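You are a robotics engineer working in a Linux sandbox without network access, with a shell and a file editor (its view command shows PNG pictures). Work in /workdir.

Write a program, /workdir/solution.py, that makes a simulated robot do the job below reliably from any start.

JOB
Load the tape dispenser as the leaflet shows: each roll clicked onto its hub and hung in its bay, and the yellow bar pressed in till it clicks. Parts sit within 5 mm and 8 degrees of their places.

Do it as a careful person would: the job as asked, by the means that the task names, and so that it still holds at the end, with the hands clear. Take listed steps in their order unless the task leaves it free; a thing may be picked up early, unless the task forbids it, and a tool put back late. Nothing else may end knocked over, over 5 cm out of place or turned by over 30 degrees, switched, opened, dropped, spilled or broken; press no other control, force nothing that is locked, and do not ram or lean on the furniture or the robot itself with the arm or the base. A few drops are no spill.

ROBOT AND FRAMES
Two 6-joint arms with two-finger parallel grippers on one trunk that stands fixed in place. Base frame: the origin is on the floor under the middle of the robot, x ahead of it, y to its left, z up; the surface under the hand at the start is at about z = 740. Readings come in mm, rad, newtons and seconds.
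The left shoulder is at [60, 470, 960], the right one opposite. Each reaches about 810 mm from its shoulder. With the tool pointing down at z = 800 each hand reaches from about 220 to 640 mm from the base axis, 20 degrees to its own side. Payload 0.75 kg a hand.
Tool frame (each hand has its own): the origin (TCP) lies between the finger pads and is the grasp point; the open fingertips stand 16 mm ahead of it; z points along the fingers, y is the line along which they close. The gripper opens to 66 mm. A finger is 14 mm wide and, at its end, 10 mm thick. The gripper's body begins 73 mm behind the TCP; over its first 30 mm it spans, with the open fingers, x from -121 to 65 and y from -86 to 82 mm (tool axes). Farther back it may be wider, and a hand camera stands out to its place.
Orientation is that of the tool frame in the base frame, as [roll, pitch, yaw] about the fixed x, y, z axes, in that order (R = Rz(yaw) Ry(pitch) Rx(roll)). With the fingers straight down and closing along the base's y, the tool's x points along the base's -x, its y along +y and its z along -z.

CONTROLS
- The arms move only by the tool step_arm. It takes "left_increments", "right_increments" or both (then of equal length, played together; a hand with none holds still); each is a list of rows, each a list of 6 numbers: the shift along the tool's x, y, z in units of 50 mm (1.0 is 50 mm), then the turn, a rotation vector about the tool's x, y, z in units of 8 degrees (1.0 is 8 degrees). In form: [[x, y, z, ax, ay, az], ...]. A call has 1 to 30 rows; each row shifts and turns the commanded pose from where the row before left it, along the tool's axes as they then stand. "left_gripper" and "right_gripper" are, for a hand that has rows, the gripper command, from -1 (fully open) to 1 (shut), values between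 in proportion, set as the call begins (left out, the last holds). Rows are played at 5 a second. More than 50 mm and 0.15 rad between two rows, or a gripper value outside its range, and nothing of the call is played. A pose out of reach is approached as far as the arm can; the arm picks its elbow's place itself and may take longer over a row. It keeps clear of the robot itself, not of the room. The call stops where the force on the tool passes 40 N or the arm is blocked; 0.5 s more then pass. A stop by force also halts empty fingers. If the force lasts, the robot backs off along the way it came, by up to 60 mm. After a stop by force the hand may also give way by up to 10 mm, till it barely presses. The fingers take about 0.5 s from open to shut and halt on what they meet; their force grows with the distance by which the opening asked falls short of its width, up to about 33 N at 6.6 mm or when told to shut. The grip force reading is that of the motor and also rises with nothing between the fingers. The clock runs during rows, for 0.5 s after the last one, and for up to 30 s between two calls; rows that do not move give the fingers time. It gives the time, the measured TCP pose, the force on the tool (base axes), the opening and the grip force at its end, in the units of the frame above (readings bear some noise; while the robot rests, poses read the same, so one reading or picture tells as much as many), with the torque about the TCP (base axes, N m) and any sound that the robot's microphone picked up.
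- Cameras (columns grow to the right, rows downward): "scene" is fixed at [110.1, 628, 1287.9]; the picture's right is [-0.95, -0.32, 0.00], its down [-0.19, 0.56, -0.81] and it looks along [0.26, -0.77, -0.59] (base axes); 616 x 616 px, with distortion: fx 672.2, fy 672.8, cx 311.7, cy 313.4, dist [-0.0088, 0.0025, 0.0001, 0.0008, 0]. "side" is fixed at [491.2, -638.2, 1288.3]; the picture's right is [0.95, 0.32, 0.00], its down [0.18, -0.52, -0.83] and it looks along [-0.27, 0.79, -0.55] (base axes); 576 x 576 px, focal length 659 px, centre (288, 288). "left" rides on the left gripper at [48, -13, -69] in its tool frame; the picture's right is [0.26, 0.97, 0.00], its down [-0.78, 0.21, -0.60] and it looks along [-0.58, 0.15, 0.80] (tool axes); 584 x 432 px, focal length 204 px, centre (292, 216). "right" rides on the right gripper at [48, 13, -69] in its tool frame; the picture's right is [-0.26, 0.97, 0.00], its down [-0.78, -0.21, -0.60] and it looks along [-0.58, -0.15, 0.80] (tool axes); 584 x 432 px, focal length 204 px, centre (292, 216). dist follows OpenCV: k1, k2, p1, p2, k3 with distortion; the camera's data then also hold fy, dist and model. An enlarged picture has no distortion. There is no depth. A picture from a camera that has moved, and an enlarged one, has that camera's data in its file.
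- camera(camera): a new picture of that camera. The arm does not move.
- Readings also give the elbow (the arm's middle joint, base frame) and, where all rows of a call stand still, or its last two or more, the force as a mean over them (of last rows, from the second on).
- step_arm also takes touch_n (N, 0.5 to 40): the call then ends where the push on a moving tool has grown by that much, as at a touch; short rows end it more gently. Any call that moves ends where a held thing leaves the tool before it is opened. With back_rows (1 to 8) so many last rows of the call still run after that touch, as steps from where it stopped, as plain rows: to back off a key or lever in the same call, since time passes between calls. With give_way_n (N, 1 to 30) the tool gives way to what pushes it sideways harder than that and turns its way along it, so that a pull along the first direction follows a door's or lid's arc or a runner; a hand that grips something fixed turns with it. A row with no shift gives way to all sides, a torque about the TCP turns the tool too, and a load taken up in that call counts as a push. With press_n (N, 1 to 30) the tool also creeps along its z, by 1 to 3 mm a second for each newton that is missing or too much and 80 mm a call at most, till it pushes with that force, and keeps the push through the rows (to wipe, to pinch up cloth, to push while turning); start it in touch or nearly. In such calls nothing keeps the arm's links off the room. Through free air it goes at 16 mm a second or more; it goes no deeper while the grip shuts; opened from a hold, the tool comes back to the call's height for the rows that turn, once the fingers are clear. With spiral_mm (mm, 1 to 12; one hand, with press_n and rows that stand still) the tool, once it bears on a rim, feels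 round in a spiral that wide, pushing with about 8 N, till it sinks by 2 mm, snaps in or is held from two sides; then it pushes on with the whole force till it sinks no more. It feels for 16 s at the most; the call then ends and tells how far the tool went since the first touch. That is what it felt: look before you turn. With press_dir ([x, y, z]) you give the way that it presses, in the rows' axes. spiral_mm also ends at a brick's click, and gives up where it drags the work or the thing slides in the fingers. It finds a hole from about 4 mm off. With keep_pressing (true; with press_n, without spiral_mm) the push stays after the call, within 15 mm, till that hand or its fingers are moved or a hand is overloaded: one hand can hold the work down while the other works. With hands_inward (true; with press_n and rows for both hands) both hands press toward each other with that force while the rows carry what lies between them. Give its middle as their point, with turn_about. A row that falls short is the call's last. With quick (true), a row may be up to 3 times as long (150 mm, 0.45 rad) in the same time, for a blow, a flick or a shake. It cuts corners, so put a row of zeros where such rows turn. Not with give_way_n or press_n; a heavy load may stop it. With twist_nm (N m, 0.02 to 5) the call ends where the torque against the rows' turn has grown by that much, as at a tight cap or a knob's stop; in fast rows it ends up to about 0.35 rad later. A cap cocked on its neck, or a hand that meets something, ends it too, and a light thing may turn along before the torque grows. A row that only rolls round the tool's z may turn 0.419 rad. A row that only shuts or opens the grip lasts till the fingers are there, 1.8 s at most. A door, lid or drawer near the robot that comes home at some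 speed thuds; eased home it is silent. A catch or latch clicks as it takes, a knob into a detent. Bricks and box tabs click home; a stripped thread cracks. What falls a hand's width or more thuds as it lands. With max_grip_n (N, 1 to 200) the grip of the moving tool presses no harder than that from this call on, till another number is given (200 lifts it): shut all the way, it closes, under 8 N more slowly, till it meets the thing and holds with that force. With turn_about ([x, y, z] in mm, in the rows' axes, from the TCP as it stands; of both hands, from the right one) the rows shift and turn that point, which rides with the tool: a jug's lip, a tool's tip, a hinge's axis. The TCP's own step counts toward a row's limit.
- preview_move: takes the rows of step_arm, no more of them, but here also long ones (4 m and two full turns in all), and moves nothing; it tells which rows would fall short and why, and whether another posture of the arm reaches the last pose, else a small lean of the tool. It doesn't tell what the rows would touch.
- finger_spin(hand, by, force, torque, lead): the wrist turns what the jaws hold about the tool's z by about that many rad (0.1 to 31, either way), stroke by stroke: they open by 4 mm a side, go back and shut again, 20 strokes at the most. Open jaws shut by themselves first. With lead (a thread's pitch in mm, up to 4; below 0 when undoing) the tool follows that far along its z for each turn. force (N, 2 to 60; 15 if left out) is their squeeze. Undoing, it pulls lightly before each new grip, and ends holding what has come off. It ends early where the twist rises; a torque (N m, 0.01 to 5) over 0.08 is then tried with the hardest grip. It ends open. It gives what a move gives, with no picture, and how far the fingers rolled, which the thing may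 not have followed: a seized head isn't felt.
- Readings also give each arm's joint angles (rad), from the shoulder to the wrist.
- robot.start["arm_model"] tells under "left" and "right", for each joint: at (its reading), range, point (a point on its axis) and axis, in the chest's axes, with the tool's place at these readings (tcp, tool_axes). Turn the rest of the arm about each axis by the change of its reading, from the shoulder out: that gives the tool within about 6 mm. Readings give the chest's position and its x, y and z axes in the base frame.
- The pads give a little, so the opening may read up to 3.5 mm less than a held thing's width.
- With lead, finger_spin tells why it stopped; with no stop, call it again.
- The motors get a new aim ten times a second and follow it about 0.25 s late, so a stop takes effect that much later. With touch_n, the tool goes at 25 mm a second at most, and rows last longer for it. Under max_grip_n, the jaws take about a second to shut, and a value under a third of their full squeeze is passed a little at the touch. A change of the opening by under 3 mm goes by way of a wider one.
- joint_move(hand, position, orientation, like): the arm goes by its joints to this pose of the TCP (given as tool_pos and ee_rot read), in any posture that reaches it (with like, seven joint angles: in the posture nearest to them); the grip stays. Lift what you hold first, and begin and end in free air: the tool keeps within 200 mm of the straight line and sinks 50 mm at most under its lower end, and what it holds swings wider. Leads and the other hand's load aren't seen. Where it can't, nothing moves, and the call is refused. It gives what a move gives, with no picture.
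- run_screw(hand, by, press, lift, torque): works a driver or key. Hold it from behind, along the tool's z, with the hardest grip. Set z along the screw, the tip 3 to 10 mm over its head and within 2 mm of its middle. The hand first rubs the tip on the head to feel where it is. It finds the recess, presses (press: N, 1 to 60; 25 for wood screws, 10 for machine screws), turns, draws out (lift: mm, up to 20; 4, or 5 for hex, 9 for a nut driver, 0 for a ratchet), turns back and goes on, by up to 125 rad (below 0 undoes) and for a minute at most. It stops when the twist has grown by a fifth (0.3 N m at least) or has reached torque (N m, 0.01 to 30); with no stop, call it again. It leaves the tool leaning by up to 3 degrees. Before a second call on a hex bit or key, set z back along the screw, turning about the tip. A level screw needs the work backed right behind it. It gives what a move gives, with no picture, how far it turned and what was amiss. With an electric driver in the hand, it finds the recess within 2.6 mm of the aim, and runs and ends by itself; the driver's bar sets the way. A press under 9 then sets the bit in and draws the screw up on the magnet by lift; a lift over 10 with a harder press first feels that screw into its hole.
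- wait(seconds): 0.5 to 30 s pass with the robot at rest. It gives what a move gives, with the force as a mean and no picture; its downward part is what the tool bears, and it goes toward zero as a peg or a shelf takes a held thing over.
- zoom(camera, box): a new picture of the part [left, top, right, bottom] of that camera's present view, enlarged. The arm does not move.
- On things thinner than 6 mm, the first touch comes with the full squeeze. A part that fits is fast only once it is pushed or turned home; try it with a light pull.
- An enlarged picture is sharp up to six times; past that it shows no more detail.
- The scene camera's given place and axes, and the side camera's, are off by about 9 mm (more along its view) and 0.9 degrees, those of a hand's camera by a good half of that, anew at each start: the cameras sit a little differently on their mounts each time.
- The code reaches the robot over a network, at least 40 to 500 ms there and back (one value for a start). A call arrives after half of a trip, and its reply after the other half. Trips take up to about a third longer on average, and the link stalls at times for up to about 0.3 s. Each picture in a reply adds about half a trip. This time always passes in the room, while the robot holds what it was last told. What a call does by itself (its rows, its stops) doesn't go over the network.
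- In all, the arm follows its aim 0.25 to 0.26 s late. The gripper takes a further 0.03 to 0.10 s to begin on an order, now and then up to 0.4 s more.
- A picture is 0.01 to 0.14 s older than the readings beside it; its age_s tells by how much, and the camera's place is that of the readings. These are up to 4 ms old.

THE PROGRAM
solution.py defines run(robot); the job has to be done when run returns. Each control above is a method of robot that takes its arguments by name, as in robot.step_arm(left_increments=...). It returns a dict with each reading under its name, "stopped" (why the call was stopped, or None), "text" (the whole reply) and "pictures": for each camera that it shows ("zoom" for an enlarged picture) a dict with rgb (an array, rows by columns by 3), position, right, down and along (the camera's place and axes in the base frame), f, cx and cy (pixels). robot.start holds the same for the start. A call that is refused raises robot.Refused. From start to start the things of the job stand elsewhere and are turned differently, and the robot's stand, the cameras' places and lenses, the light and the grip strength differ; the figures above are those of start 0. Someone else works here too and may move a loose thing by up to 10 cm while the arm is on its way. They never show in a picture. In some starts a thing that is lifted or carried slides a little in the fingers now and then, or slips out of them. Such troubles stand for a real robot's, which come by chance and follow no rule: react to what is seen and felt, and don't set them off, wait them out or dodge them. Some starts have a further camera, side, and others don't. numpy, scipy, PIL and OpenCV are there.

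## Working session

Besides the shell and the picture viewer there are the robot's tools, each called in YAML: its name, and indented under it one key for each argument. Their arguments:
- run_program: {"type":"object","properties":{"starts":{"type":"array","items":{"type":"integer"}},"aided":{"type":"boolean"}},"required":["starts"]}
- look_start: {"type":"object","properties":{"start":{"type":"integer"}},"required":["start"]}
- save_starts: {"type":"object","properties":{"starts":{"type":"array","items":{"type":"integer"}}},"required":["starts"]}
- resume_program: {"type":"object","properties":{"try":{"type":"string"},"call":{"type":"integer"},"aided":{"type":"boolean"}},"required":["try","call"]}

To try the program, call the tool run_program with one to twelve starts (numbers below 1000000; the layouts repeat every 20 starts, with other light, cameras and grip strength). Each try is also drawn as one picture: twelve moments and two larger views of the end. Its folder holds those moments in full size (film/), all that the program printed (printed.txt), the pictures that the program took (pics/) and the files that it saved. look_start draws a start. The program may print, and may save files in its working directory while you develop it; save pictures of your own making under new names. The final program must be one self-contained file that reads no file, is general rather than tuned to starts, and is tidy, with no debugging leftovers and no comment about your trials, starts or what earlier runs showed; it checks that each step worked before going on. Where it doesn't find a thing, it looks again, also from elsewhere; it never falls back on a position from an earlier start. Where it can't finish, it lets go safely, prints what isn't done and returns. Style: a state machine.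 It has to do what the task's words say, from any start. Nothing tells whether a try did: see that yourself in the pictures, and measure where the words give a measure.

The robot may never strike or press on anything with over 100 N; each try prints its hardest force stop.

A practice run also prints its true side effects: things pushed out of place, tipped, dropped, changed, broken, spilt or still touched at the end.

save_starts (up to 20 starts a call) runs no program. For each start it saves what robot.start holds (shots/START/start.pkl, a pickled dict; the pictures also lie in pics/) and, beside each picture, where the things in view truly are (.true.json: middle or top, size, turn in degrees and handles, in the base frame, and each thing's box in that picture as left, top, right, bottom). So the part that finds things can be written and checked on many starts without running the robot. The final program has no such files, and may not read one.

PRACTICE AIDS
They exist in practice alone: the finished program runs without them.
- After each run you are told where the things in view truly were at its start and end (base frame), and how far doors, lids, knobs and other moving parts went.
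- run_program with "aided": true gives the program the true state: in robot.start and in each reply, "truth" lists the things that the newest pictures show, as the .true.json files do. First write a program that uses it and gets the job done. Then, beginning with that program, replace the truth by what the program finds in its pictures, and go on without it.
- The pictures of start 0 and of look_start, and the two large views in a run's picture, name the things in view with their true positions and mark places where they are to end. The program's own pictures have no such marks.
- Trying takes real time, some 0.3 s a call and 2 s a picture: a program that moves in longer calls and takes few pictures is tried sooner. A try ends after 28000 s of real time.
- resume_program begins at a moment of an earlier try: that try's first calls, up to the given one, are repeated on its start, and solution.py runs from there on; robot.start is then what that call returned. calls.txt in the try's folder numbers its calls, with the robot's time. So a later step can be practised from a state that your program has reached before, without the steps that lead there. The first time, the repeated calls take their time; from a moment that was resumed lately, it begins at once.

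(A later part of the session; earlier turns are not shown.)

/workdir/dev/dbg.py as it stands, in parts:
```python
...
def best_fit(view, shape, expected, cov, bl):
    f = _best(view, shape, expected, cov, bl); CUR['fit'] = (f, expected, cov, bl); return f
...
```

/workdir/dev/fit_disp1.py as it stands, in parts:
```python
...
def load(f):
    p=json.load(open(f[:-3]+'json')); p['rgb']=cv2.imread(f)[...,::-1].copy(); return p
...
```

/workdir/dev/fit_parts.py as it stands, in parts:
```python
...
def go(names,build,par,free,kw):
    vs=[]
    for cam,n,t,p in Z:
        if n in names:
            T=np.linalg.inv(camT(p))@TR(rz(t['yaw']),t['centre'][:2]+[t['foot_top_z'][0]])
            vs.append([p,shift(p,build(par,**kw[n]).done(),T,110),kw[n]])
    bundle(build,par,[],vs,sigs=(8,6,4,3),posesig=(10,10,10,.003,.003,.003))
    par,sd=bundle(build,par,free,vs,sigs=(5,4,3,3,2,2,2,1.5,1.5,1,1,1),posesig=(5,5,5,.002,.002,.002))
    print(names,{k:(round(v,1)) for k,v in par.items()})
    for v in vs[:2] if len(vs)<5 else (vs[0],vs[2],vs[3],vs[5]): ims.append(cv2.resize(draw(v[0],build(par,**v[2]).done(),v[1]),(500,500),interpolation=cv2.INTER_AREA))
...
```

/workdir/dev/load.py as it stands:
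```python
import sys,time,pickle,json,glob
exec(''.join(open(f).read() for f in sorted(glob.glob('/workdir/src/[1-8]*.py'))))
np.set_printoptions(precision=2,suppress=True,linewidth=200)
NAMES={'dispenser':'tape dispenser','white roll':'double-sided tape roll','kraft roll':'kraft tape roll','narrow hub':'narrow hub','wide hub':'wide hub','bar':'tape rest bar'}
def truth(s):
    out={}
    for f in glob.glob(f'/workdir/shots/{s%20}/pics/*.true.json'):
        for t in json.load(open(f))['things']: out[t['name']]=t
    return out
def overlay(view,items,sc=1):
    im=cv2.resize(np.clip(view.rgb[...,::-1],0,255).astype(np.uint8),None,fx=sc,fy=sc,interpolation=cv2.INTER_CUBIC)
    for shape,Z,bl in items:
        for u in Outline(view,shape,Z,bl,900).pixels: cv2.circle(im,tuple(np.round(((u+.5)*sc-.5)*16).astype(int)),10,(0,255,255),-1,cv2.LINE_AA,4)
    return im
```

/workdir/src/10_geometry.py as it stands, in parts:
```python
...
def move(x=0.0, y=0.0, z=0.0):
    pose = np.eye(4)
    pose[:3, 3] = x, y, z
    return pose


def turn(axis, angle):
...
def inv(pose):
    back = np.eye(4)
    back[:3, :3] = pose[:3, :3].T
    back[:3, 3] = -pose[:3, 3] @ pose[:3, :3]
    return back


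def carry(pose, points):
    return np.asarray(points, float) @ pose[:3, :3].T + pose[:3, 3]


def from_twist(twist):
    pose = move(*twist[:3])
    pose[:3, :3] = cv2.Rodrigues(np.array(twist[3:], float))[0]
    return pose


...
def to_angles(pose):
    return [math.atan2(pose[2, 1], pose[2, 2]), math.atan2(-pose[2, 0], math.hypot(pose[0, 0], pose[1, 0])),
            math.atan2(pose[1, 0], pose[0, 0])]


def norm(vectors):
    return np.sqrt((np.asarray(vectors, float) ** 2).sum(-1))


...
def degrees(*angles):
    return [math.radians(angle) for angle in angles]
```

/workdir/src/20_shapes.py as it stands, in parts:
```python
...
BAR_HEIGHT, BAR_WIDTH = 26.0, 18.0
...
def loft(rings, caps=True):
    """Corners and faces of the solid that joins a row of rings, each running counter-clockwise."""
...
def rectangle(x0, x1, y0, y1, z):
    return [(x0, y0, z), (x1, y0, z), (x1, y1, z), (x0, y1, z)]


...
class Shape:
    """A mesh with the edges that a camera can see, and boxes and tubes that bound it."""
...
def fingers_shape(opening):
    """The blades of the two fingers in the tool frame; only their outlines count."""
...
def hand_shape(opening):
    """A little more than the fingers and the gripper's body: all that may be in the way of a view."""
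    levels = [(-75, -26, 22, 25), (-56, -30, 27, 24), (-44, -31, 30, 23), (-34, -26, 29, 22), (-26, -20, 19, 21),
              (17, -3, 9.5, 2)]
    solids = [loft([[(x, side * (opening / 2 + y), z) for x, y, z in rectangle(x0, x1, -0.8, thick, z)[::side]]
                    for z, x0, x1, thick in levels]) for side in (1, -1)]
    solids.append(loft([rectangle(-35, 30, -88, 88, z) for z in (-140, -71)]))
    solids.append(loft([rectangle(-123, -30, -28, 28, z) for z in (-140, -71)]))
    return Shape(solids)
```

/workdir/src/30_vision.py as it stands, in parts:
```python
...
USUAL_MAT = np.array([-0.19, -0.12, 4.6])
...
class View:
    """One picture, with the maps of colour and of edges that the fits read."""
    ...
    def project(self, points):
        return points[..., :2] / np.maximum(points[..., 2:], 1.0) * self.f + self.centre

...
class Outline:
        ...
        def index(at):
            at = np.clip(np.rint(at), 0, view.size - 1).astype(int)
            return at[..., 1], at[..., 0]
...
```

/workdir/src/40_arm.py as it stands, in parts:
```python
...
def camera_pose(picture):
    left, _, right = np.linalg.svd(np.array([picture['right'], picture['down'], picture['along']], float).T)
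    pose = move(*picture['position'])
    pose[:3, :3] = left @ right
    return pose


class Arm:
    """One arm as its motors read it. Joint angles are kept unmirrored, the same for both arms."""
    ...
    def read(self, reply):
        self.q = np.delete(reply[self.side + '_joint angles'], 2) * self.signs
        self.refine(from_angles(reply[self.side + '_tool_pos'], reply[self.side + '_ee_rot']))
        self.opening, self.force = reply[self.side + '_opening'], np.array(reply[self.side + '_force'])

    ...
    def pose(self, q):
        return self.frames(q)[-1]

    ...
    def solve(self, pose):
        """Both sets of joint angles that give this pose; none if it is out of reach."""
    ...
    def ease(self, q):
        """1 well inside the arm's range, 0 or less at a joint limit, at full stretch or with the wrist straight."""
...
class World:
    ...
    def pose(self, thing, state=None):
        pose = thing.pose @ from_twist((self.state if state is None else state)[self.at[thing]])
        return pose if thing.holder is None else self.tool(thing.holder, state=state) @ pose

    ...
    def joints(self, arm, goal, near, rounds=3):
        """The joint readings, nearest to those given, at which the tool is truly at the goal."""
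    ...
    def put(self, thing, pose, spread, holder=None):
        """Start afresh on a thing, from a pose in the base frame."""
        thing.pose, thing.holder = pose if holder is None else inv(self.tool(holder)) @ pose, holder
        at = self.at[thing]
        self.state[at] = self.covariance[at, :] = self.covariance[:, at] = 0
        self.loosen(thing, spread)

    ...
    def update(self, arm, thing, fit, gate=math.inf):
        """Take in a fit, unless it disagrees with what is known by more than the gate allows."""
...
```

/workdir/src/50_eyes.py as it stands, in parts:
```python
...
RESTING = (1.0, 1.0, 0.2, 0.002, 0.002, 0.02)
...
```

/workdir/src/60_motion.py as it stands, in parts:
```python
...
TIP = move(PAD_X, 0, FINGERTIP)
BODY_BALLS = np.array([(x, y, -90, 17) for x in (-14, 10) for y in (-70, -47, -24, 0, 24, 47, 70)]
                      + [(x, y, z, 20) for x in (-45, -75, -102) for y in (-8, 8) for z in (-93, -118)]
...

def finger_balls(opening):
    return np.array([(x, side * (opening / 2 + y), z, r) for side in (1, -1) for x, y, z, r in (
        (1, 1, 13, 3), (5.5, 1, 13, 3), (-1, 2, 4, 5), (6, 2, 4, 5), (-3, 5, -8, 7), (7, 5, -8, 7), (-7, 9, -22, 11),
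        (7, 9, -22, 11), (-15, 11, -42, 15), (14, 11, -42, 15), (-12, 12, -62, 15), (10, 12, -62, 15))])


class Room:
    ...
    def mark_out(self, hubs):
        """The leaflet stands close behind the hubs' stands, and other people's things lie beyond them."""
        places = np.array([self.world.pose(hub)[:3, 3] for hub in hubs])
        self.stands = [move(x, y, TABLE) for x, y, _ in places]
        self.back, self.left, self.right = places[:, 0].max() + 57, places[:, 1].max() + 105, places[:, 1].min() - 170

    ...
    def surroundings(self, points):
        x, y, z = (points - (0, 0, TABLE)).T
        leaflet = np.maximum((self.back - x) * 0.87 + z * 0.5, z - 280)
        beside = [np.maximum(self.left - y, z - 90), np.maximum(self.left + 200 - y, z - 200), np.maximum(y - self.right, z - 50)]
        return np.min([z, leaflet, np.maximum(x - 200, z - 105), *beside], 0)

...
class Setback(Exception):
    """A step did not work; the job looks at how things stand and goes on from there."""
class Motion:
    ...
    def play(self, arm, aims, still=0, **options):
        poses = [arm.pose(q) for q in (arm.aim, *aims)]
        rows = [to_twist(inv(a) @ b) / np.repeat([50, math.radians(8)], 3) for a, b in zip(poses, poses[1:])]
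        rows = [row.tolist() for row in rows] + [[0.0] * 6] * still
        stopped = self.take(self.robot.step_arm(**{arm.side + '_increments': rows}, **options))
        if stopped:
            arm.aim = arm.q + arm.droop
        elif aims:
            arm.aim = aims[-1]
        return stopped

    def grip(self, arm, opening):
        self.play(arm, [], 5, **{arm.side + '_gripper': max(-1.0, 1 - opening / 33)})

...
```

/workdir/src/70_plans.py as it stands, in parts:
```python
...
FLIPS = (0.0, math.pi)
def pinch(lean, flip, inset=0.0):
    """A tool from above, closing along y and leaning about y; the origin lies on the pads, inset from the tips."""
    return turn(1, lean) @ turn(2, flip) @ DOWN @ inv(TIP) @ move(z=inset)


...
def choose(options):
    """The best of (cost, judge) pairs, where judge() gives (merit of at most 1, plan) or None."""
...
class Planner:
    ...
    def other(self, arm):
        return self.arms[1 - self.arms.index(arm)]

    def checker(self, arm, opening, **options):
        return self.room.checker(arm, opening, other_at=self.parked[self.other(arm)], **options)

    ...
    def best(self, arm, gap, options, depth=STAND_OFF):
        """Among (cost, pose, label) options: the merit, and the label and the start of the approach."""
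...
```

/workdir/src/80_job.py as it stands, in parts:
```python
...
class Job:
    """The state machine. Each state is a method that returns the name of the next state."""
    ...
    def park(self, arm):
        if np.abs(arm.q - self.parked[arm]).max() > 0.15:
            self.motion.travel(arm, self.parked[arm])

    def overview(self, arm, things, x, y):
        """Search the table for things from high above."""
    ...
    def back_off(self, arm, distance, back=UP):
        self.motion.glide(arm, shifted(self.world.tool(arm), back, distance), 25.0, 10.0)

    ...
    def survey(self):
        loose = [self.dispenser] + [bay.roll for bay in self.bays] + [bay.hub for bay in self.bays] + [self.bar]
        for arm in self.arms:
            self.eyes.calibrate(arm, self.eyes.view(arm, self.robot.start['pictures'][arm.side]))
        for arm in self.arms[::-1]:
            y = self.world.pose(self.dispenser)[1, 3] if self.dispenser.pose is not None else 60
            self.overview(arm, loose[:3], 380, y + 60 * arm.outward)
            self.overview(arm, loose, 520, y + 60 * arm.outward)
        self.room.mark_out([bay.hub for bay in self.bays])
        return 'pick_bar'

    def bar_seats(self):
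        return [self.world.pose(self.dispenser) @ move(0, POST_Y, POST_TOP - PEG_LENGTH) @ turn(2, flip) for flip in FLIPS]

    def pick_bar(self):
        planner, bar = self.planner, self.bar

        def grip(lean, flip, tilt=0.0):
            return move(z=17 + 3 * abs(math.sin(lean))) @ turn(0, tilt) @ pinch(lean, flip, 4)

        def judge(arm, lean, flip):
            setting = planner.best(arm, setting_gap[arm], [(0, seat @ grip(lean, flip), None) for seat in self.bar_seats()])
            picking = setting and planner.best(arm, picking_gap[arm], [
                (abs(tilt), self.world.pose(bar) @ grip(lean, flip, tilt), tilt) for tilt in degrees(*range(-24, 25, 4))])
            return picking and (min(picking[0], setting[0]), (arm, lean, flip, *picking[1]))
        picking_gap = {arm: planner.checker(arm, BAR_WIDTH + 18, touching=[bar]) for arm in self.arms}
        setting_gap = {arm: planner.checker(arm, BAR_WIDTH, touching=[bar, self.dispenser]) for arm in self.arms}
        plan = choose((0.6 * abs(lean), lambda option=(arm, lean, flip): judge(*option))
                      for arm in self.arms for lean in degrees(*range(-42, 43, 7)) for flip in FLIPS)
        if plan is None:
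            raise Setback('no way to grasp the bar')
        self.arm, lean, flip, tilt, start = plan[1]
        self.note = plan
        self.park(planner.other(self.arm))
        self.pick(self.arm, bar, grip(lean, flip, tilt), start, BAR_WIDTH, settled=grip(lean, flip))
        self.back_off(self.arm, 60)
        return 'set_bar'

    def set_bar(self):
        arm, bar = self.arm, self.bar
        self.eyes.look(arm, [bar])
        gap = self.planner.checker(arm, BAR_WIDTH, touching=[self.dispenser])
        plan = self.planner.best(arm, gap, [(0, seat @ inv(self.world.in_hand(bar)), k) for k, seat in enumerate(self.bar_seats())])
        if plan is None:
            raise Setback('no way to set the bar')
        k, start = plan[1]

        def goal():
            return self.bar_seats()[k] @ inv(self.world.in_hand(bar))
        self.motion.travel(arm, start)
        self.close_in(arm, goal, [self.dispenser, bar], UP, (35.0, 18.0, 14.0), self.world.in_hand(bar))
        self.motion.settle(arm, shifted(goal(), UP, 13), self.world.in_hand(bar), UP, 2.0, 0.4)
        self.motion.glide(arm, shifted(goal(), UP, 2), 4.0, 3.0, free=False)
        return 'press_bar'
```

View /tmp/z.png

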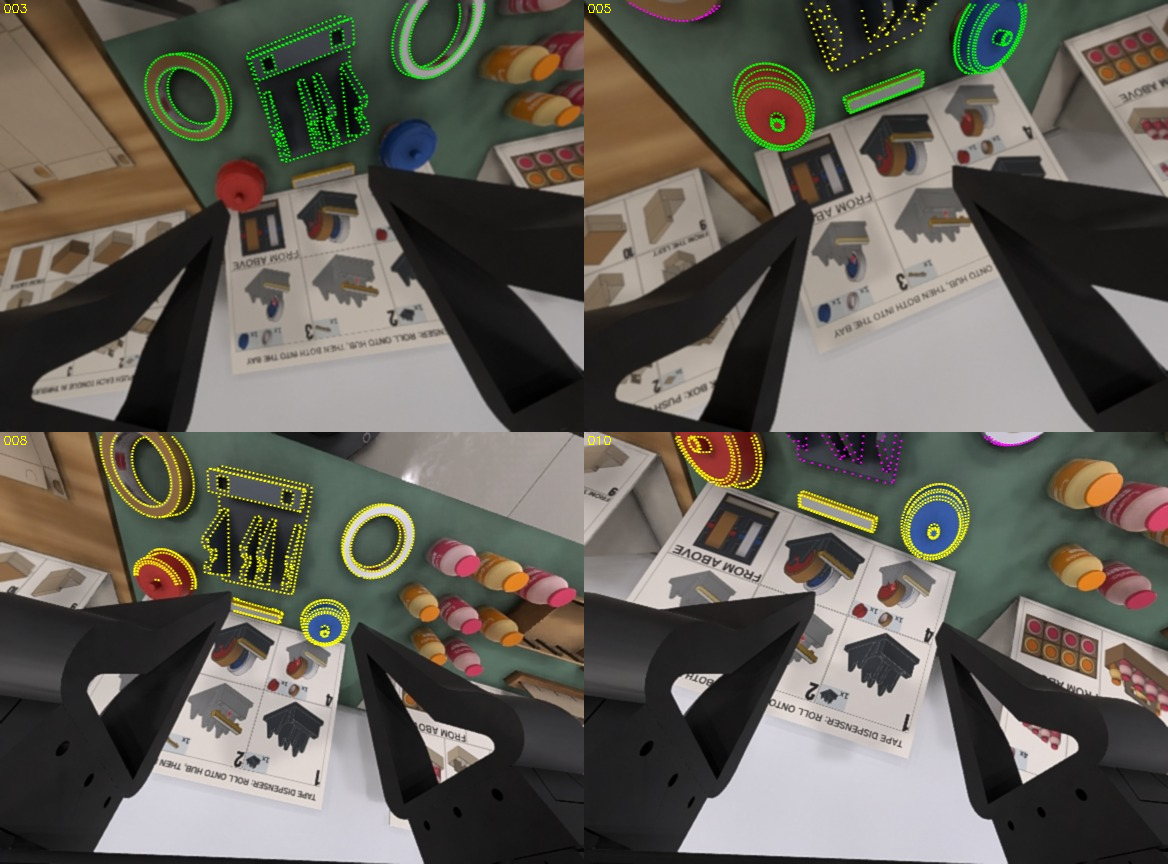

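```bash
cd /workdir; cat > dev/fake.py <<'E'
exec(open('/workdir/dev/load.py').read())
import traceback
class Fake:
    class Refused(Exception): pass
    def __init__(s,d):
        s.start=d; s.arms={h:Arm(h,d) for h in('left','right')}; s.op={'left':65.8,'right':65.8}; s.width={'left':0,'right':0}; s.n=0
        for a in s.arms.values(): a.aim=a.q+a.droop
    def reply(s):
        r=dict(stopped=None,text='click'); s.n+=1
        for h,a in s.arms.items():
            q=a.aim-a.droop; T=a.pose(q)
            r.update({h+'_joint angles':np.insert(q*a.signs,2,0),h+'_tool_pos':T[:3,3],h+'_ee_rot':to_angles(T),h+'_opening':s.op[h],h+'_force':[0,0,0]})
        return r
    def joint_move(s,hand,position,orientation,like):
        a=s.arms[hand]; a.aim=np.delete(like,2)*a.signs; return s.reply()
    def step_arm(s,**k):
        for h,a in s.arms.items():
            rows=k.get(h+'_increments',[]); assert len(rows)<=30
            for r in rows:
                assert norm(r[:3])<=1 and norm(r[3:])<=1.07,r
                o=a.solve(a.pose(a.aim)@from_twist(np.array(r)*np.repeat([50,math.radians(8)],3)))
                if o: a.aim=min(o,key=lambda q:np.abs(q-a.aim).sum())
            if h+'_gripper' in k: g=k[h+'_gripper']; s.op[h]=s.width[h] if g>=1 else 33*(1-g)
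        return s.reply()
Arm.PLAY=np.full(6,1e-5)
def make(s,jig=None):
    d=pickle.load(open(f'/workdir/shots/{s}/start.pkl','rb')); f=Fake(d); j=Job(f); tr=truth(s)
    for t in j.things:
        if t.name in NAMES:
            x=tr[NAMES[t.name]]; T=move(*x['centre'][:2],x['foot_top_z'][0])@turn(2,math.radians(x['yaw']))
            if jig and t.name in jig: T=move(*jig[t.name][:2])@T@turn(2,jig[t.name][2])
            j.world.put(t,T,RESTING)
    j.room.mark_out([b.hub for b in j.bays])
    j.eyes.look=lambda arm,things,*a,**k:list(things)
    old=j.pick
    def pick(arm,thing,grip,start,width,*a,**k): f.width[arm.side]=width; return old(arm,thing,grip,start,width,*a,**k)
    j.pick=pick
    return j
E
cat > /tmp/t3.py <<'E'
exec(open('/workdir/dev/fake.py').read())
j=make(0); arm=j.arms[0]; bar=j.bar
gap=j.planner.checker(arm,36,touching=[bar])
for flip in FLIPS:
  for lean in(-35,-28,-21,-14,14,21,28,35):
    o=[]
    for tilt in(-24,-16,-8,8,16,24):
        T=j.world.pose(bar)@move(z=17)@turn(0,math.radians(tilt))@pinch(math.radians(lean),flip,4)
        qs=arm.solve(T)
        o.append(f'{arm.ease(qs[0]):5.2f}/{gap(qs[0]):4.0f}' if qs else '     -    ')
    print(round(flip),lean,*o)
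E
python /tmp/t3.py
```

```text
0 -35      -     -0.23/ -37  0.28/ -24  0.89/ -15  0.59/ -19  0.14/ -30
0 -28      -          -      0.03/ -21  0.80/  -8  0.77/ -18  0.30/ -29
0 -21      -          -     -0.55/ -22  0.63/  -7  0.90/ -20  0.65/ -30
0 -14      -          -          -      0.35/ -10  0.69/ -16  0.89/ -30
0 14      -          -          -          -          -          -    
0 21      -          -          -          -          -          -    
0 28      -          -          -          -          -          -    
0 35      -          -          -          -          -          -    
3 -35      -     -0.14/ -39  0.32/ -27  0.90/ -29  0.57/ -32  0.13/ -31
3 -28      -     -0.70/ -37  0.11/ -25  0.83/ -27  0.74/ -30  0.27/ -33
3 -21      -          -     -0.32/ -20  0.69/ -10  0.94/ -19  0.61/ -29
3 -14      -          -          -      0.44/  -9  0.75/ -18  0.94/ -30
3 14      -          -          -          -          -          -    
3 21      -          -          -          -          -          -    
3 28      -          -          -          -          -          -    
3 35      -          -          -          -          -          -    
```

```bash
cd /workdir; cat > /tmp/t4.py <<'E'
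exec(open('/workdir/dev/load.py').read())
out=pickle.load(open('runs/007_start0/log.pkl','rb'))
ims=[]
for tag,p,X,op in out:
    if tag=='hand':
        v=View(p,USUAL_MAT); im=np.clip(p['rgb'][...,::-1].astype(float)**.6*255**.4,0,255).astype(np.uint8).copy()
        ims.append(im)
print(len(ims))
cv2.imwrite('/tmp/z.png',np.vstack([np.hstack(ims[:2]),np.hstack(ims[2:4])]))
E
python /tmp/t4.py
```

```text
6
```

View /tmp/z.png

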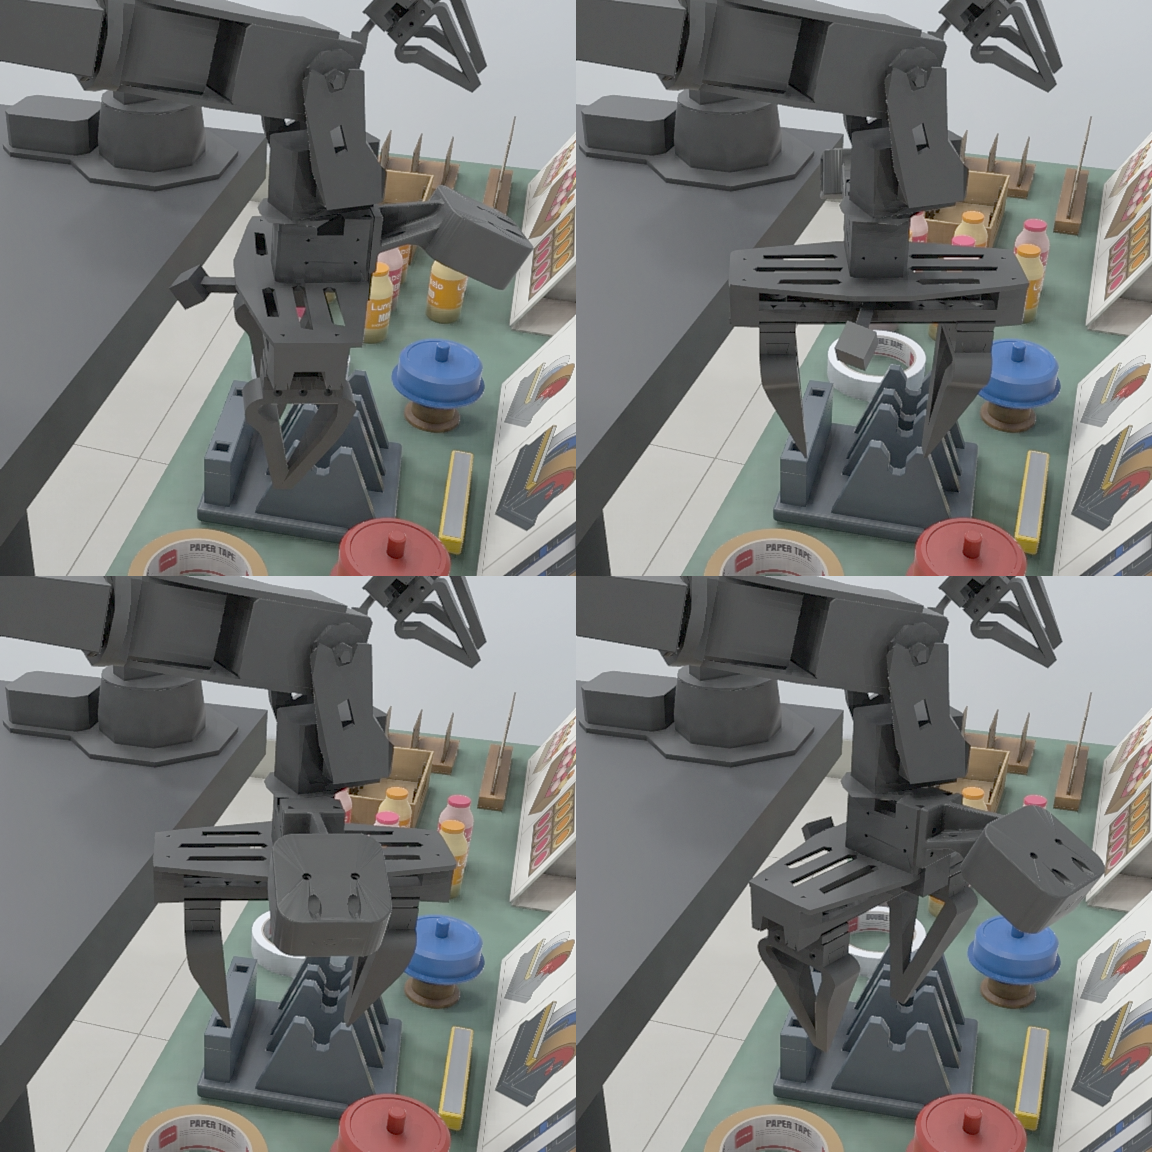

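```bash
cd /workdir; cat > /tmp/t4.py <<'E'
exec(open('/workdir/dev/load.py').read())
for s in range(0,20,2):
    t=truth(s); print(s,t['leaflet']['centre'][0]-t['narrow hub']['centre'][0],t['leaflet']['size'],end='; ')
out=pickle.load(open('runs/007_start0/log.pkl','rb'))
ims=[]
half=lambda y:32-12*abs(y)/86
rail=loft([[(-20,-86,z),(20,-86,z),(32,-10,z),(32,10,z),(20,86,z),(-20,86,z),(-32,10,z),(-32,-10,z)] for z in(-97,-91)])
rail2=loft([rectangle(-16,16,-86,86,z) for z in(-91,-73)])
def tb(T,x,y,z): V,F=loft([rectangle(-x,x,-y,y,h) for h in(-z,z)]); return [tuple(p) for p in carry(T,V)],F
body=Shape([rail,rail2,tb(move(-94,0,-122)@turn(1,.5),25,25,14),tb(move(54,14,-77)@turn(1,-.62),8,8,8),tb(move(-8,0,-116),27,17,19)])
for k,(tag,p,X,op) in enumerate(out):
    if tag=='hand':
        pf=out[k-1][1]; vf=View(pf,USUAL_MAT); Z=inv(camera_pose(pf))@X
        f=best_fit(vf,fingers_shape(op),Z,np.diag([12,12,12,.03,.03,.03])**2,[])
        v=View(p,USUAL_MAT); Z=inv(camera_pose(p))@camera_pose(pf)@f.pose; v.rgb=v.rgb**.6*255**.4
        ims.append(overlay(v,[(body,Z,[]),(fingers_shape(op),Z,[])])[100:480])
cv2.imwrite('/tmp/z.png',np.vstack([np.hstack(ims[:2]),np.hstack(ims[2:4]),np.hstack(ims[4:6])]))
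E
python /tmp/t4.py
```

```text
0 156.0 [420.0, 193.0, 265.0]; Traceback (most recent call last):
  File "/tmp/t4.py", line 3, in <module>
    t=truth(s); print(s,t['leaflet']['centre'][0]-t['narrow hub']['centre'][0],t['leaflet']['size'],end='; ')
                        ~^^^^^^^^^^^
KeyError: 'leaflet'
```

View /tmp/z.png

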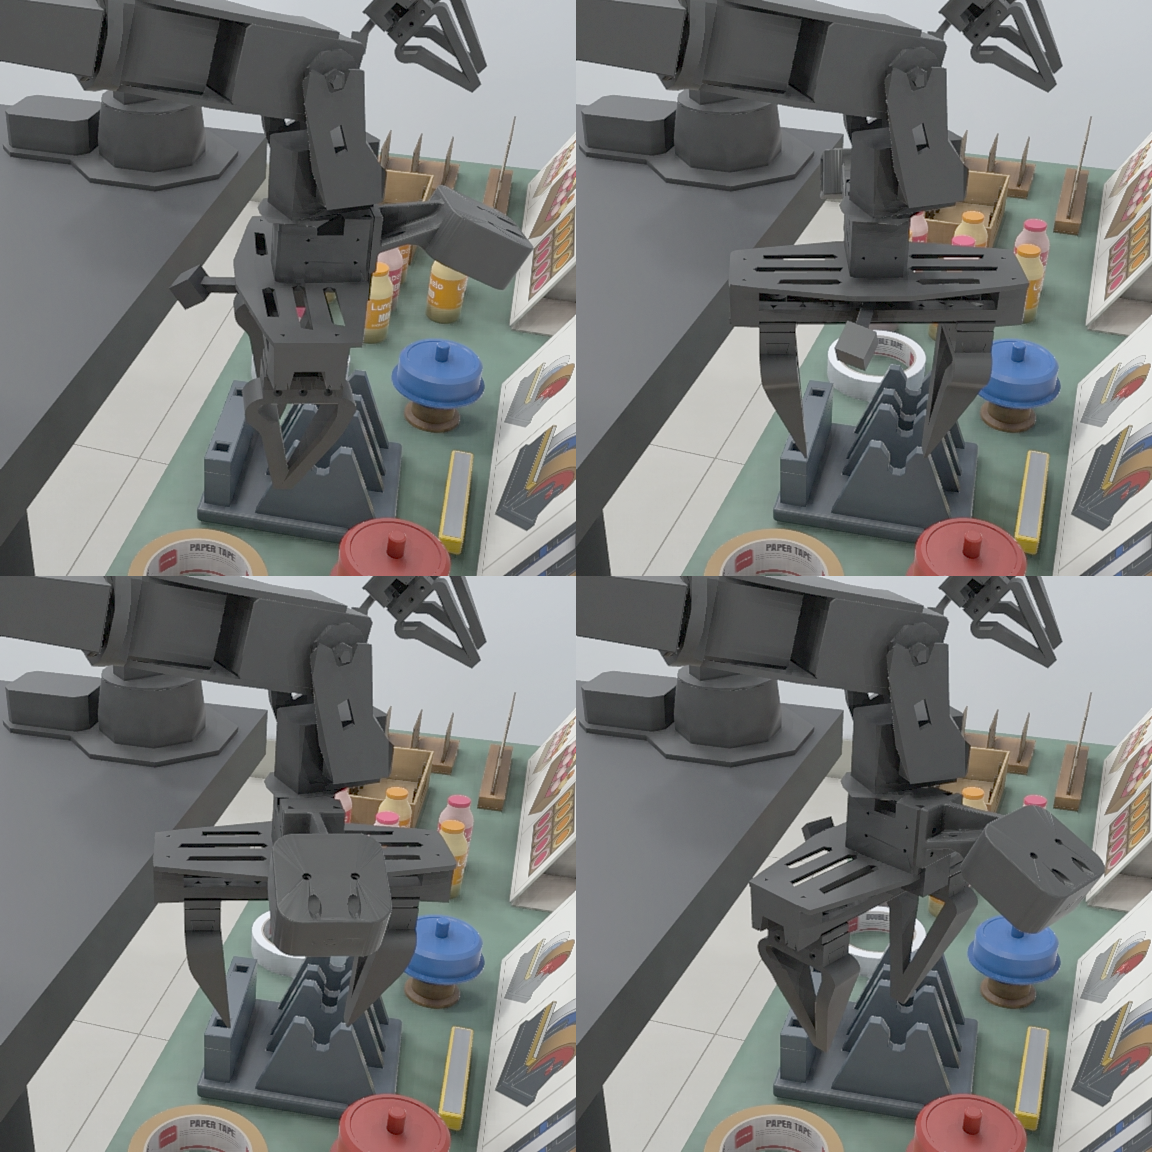

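```bash
cd /workdir; sed -i "s/    t=truth(s); print/    t=truth(s)\n    if 'leaflet' in t: print/; s/range(0,20,2)/range(20)/" /tmp/t4.py; python /tmp/t4.py && echo drawn
```

```text
0 156.0 [420.0, 193.0, 265.0]; 12 162.0 [420.0, 193.0, 265.0]; 14 163.0 [420.0, 193.0, 265.0]; 16 156.0 [420.0, 193.0, 265.0]; 19 167.0 [420.0, 193.0, 265.0]; drawn
```

View /tmp/z.png

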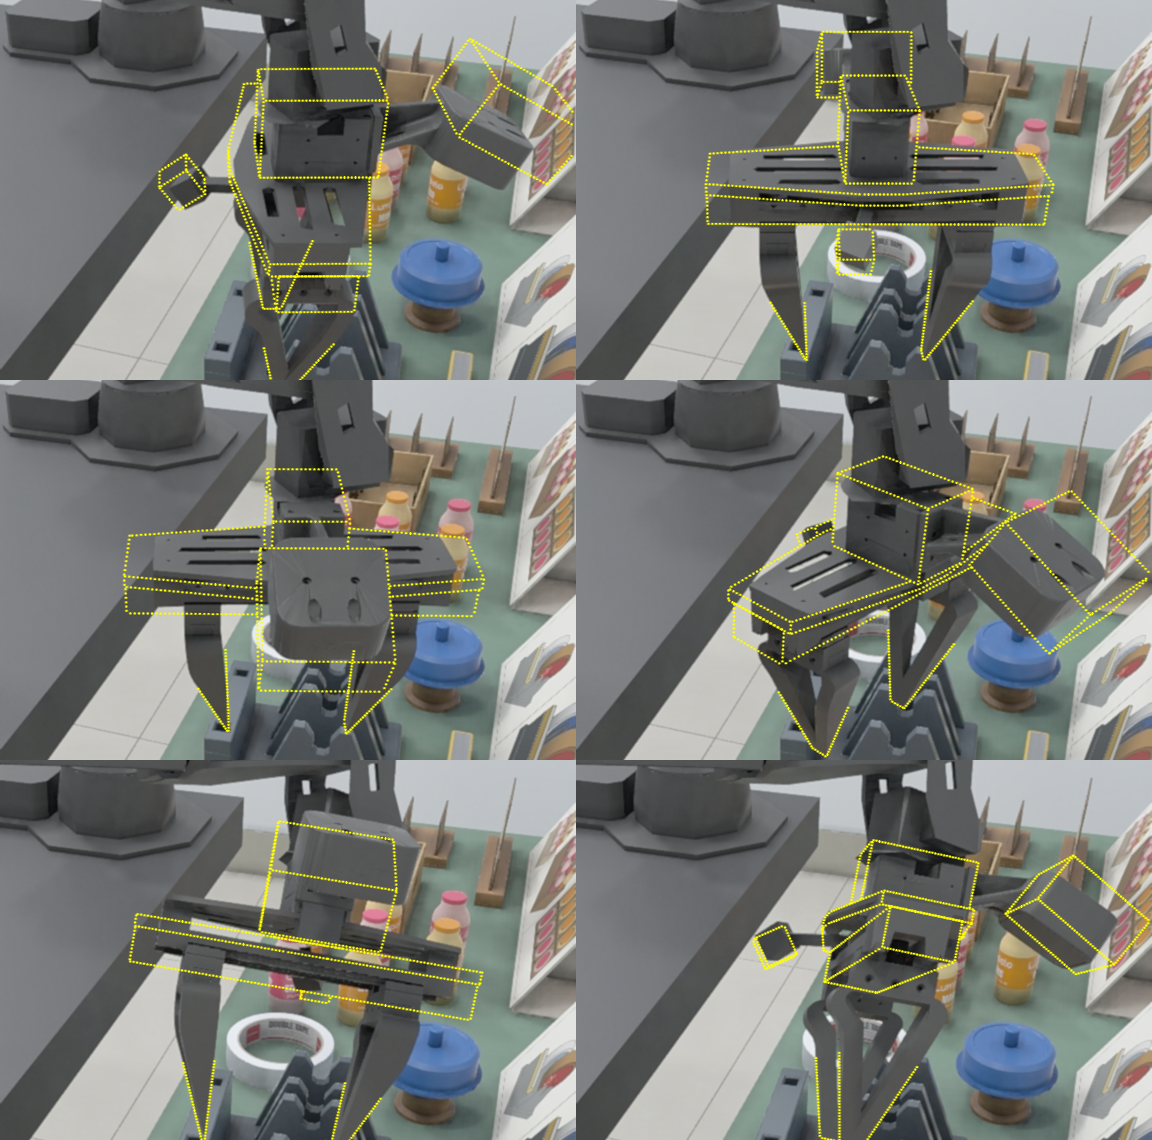

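```bash
cd /workdir; cat > /tmp/t5.py <<'E'
exec(open('/workdir/dev/load.py').read())
from scipy.optimize import least_squares
log=pickle.load(open('runs/009_start0/log.pkl','rb'))
Z=[l[6] for l in log if l[0]=='fit' and l[1]==8 and l[3]=='dispenser'][0]
C=move(373,8,740)@turn(2,math.radians(-85))@inv(Z)
p=json.load(open('runs/009_start0/pics/008_left.json')); p['rgb']=cv2.imread('runs/009_start0/pics/008_left.png')[...,::-1]
v=View(p,USUAL_MAT); im=p['rgb'][...,::-1].copy()
for th,col in((58,(0,0,255)),(63,(0,255,0)),(68,(255,0,0))):
    t=math.radians(th); P=[(524.5+265/math.tan(t)*k,10+y,740+265*k) for k,y in((0,-210),(0,210),(1,210),(1,-210))]
    cv2.polylines(im,[np.round(v.project(carry(inv(C),P))*16).astype(np.int32)],True,col,1,cv2.LINE_AA,4)
cv2.imwrite('/tmp/z.png',cv2.resize(im[150:,:450],None,fx=2,fy=2))
E
python /tmp/t5.py
```

```text
Traceback (most recent call last):
  File "/tmp/t5.py", line 6, in <module>
    p=json.load(open('runs/009_start0/pics/008_left.json')); p['rgb']=cv2.imread('runs/009_start0/pics/008_left.png')[...,::-1]
                ~~~~^^^^^^^^^^^^^^^^^^^^^^^^^^^^^^^^^^^^^^
FileNotFoundError: [Errno 2] No such file or directory: 'runs/009_start0/pics/008_left.json'
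```

View /tmp/z.png

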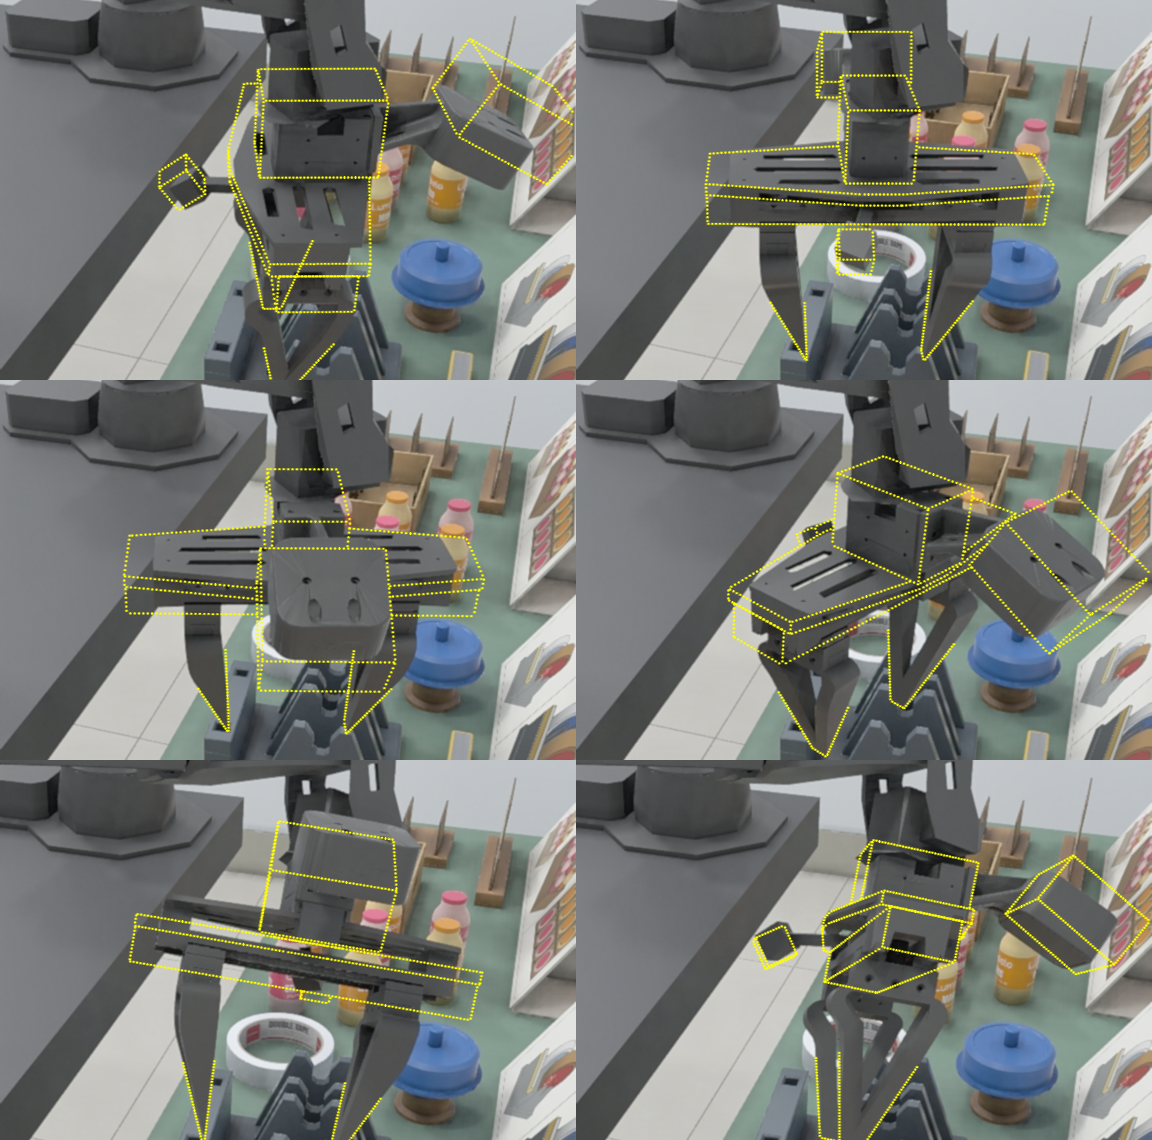

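```bash
cd /workdir; ls runs/009_start0/pics | tr '\n' ' '; cat runs/009_start0/calls.txt | tr '\n' ';'; f=$(ls runs/009_start0/pics/*_left.png | tail -2 | head -1); b=$(basename $f .png); sed -i "s/008_left/$b/g" /tmp/t5.py; python /tmp/t5.py && echo ok
```

```text
000_left.json 000_left.png 000_right.json 000_right.png 000_scene.json 000_scene.png 000_side.json 000_side.png 004_right.json 004_right.png 007_right.json 007_right.png 011_left.json 011_left.png 014_left.json 014_left.png 1 4.1 s joint_move;2 6.0 s joint_move;3 6.5 s camera;4 14.6 s joint_move;5 14.9 s camera;6 20.4 s joint_move;7 22.4 s joint_move;8 22.8 s camera;9 28.6 s joint_move;10 29.0 s camera;ok
```

View /tmp/z.png

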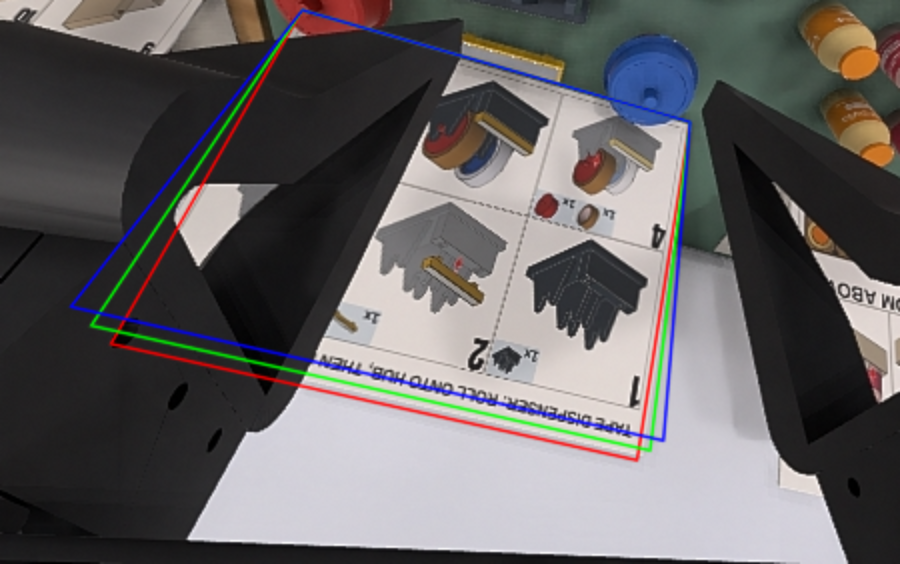

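```bash
cd /workdir; python - <<'E'
s=open('/workdir/src/60_motion.py').read()
a=s.index('BODY_BALLS'); b=s.index('def finger_balls')
s=s[:a]+'''BODY_BALLS = np.array([(x, y, -79, 5) for x in (-12, 12) for y in (-71, -58, -44, -28, -10, 10, 28, 44, 58, 71)]
                      + [(side * (26 - abs(y) / 7), y, -93, 6) for side in (1, -1) for y in range(-70, 71, 20)]
                      + [(x, y, z, 16) for x, z in ((-76, -122), (-98, -106)) for y in (-10, 10)]
                      + [(-45, 0, -120, 16), (53, 6, -77, 15), (53, -6, -77, 15), (-6, 0, -118, 33), (0, 0, -165, 40)], float)


'''+s[b:]
s=s.replace("(self.back - x) * 0.87 + z * 0.5","(self.back - x) * 0.88 + z * 0.47").replace("max() + 57","max() + 59")
open('/workdir/src/60_motion.py','w').write(s)
s=open('/workdir/src/20_shapes.py').read()
s=s.replace("rectangle(-35, 30, -88, 88, z) for z in (-140, -71)","rectangle(-33, 33, -77, 77, z) for z in (-135, -73)").replace("rectangle(-123, -30, -28, 28, z) for z in (-140, -71)","rectangle(-115, -30, -25, 25, z) for z in (-140, -88)")
open('/workdir/src/20_shapes.py','w').write(s)
s=open('/workdir/src/80_job.py').read()
a=s.index('    def pick_bar'); b=s.index('    def set_bar')
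s=s[:a]+'''    def pick_bar(self):
        planner, bar = self.planner, self.bar

        def grip(along, lean, flip, tilt=0.0):
            return move(along, 0, 17 + 3 * abs(math.sin(lean))) @ turn(0, tilt) @ pinch(lean, flip, 4)

        def judge(arm, *how):
            picking = planner.best(arm, picking_gap[arm], [(0.7 * abs(tilt), self.world.pose(bar) @ grip(*how, tilt), tilt)
                                                           for tilt in degrees(*range(-21, 22, 3))])
            setting = picking and planner.best(arm, setting_gap[arm], [(0, seat @ grip(*how), None) for seat in self.bar_seats()])
            return setting and (min(picking[0], setting[0]), (arm, how, *picking[1]))
        picking_gap = {arm: planner.checker(arm, BAR_WIDTH + 18, touching=[bar]) for arm in self.arms}
        setting_gap = {arm: planner.checker(arm, BAR_WIDTH, touching=[bar, self.dispenser]) for arm in self.arms}
        plan = choose((0.3 * abs(lean) + (along / 100) ** 2, lambda option=(arm, along, lean, flip): judge(*option))
                      for arm in self.arms for along in range(-42, 43, 14) for lean in degrees(*range(-42, 43, 6)) for flip in FLIPS)
        if plan is None:
            raise Setback('no way to grasp the bar')
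        self.arm, how, tilt, start = plan[1]
        self.note = plan[0], self.arm.side, how, tilt, self.arm.ease(start), picking_gap[self.arm](self.world.joints(self.arm, self.world.pose(bar) @ grip(*how, tilt), start))
        self.park(planner.other(self.arm))
        self.pick(self.arm, bar, grip(*how, tilt), start, BAR_WIDTH, settled=grip(*how))
        self.back_off(self.arm, 60)
        return 'set_bar'

'''+s[b:]
s=s.replace("""            self.overview(arm, loose[:3], 380, y + 60 * arm.outward)
            self.overview(arm, loose, 520, y + 60 * arm.outward)
""","""            self.overview(arm, loose, 440, y + 60 * arm.outward)
""")
open('/workdir/src/80_job.py','w').write(s)
E
cat > /tmp/t3.py <<'E'
exec(open('/workdir/dev/fake.py').read())
for s in map(int,sys.argv[1:]):
    j=make(s); t=time.time()
    try:
        j.pick_bar(); n=j.note; j.set_bar(); r='ok'
    except Setback as e: r=e; n=getattr(j,'note',None)
    print(s,r,n and (round(n[0],2),n[1],n[2][0],np.degrees([*n[2][1:],n[3]]).round(),round(n[4],2),round(n[5])),round(time.time()-t))
E
export OMP_NUM_THREADS=1; (python /tmp/t3.py 0 1 2 3 4 5 6 7 8 9 > /tmp/o1 2>&1 &  python /tmp/t3.py 10 11 12 13 14 15 16 17 18 19 > /tmp/o2 2>&1; wait); cat /tmp/o1 /tmp/o2 | sed 's/np.float64//g'
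```

```text
0 no clear way for the left arm ((0.22), 'right', 28, array([18.,  0.,  3.]), (0.67), 4) 13
1 ok ((0.34), 'left', -28, array([-12.,   0.,   3.]), (0.49), 6) 10
2 no clear way for the left arm ((0.64), 'left', 0, array([-6.,  0.,  3.]), (0.83), 10) 16
3 no clear way for the left arm ((0.82), 'left', -14, array([-6.,  0., -3.]), 1.0, 15) 9
4 ok ((0.65), 'left', -28, array([-12., 180.,   0.]), 1.0, 13) 14
5 no clear way for the left arm ((0.06), 'left', -42, array([-18., 180.,  12.]), (0.61), 6) 5
6 no way to grasp the bar None 3
7 ok ((0.57), 'left', 0, array([-12., 180.,   0.]), (0.8), 8) 16
8 no clear way for the left arm ((-0.12), 'right', 42, array([12.,  0., 15.]), (0.36), 4) 11
9 no clear way for the left arm ((0.28), 'right', 42, array([12.,  0.,  3.]), (0.61), 9) 18
10 ok ((0.51), 'left', -14, array([-6.,  0.,  6.]), (0.67), 8) 8
11 no clear way for the left arm ((0.51), 'left', 0, array([-6.,  0.,  0.]), (0.55), 6) 19
12 no clear way for the left arm ((0.56), 'left', 42, array([-6.,  0., -3.]), 1.0, 12) 31
13 no clear way for the left arm ((0.23), 'left', -28, array([-12., 180.,   3.]), (0.4), 4) 11
14 no clear way for the left arm ((-0.22), 'right', 28, array([18.,  0.,  9.]), (0.34), 0) 8
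15 ok ((0.32), 'left', -28, array([-12.,   0.,   3.]), (0.49), 5) 11
16 no clear way for the left arm ((0.85), 'left', 0, array([-12.,   0.,   3.]), 1.0, 17) 7
17 ok ((0.69), 'left', -28, array([-6.,  0.,  0.]), 1.0, 12) 14
18 no clear way for the left arm ((0.59), 'left', -14, array([-18., 180.,   3.]), 1.0, 11) 12
19 no clear way for the left arm ((0.55), 'right', 14, array([  6., 180.,   3.]), (0.65), 9) 13
```

```bash
cd /workdir; cat > /tmp/t6.py <<'E'
exec(open('/workdir/dev/fake.py').read())
j=make(0); a=j.arms[0]; gap=j.room.checker(a,65)
print(a.q,j.parked[a],[round(gap(a.q+(j.parked[a]-a.q)*t)) for t in np.linspace(0,1,12)])
t=time.time()
for i in range(200): gap(a.q)
print((time.time()-t)/200)
j=make(2); a=j.arms[0]; j.park(j.arms[1])
old=j.room.route
def route(arm,goal):
    gap=j.room.checker(arm,arm.opening); r=old(arm,goal); print(arm.side,arm.q,goal,[round(gap(arm.q+(goal-arm.q)*t)) for t in np.linspace(0,1,12)],r and len(r)); return r
j.room.route=route
j.pick_bar(); j.set_bar()
E
python /tmp/t6.py 2>&1 | tail -8
```

```text
  File "/tmp/t6.py", line 12, in <module>
    j.pick_bar(); j.set_bar()
    ~~~~~~~~~~^^
  File "<string>", line 1147, in pick_bar
  File "<string>", line 36, in pick
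  File "<string>", line 1094, in pick
  File "<string>", line 879, in travel
Setback: no clear way for the left arm
```

```bash
cd /workdir; python /tmp/t6.py 2>&1 | head -5
```

```text
[-0.97  0.6   0.84  0.    1.72 -0.97] [-0.24 -0.23  1.76 -0.    1.62 -0.24] [10, 13, 16, 18, 20, 22, 23, 24, 25, 26, 26, 26]
0.00246659517288208
left [-0.9   0.25  1.43  0.    1.48 -0.89] [-0.73  0.94  0.8  -0.04  1.29  0.78] [21, 20, 18, 16, 14, 16, 17, 18, 19, 20, 20, 21] None
Traceback (most recent call last):
  File "/tmp/t6.py", line 12, in <module>
```

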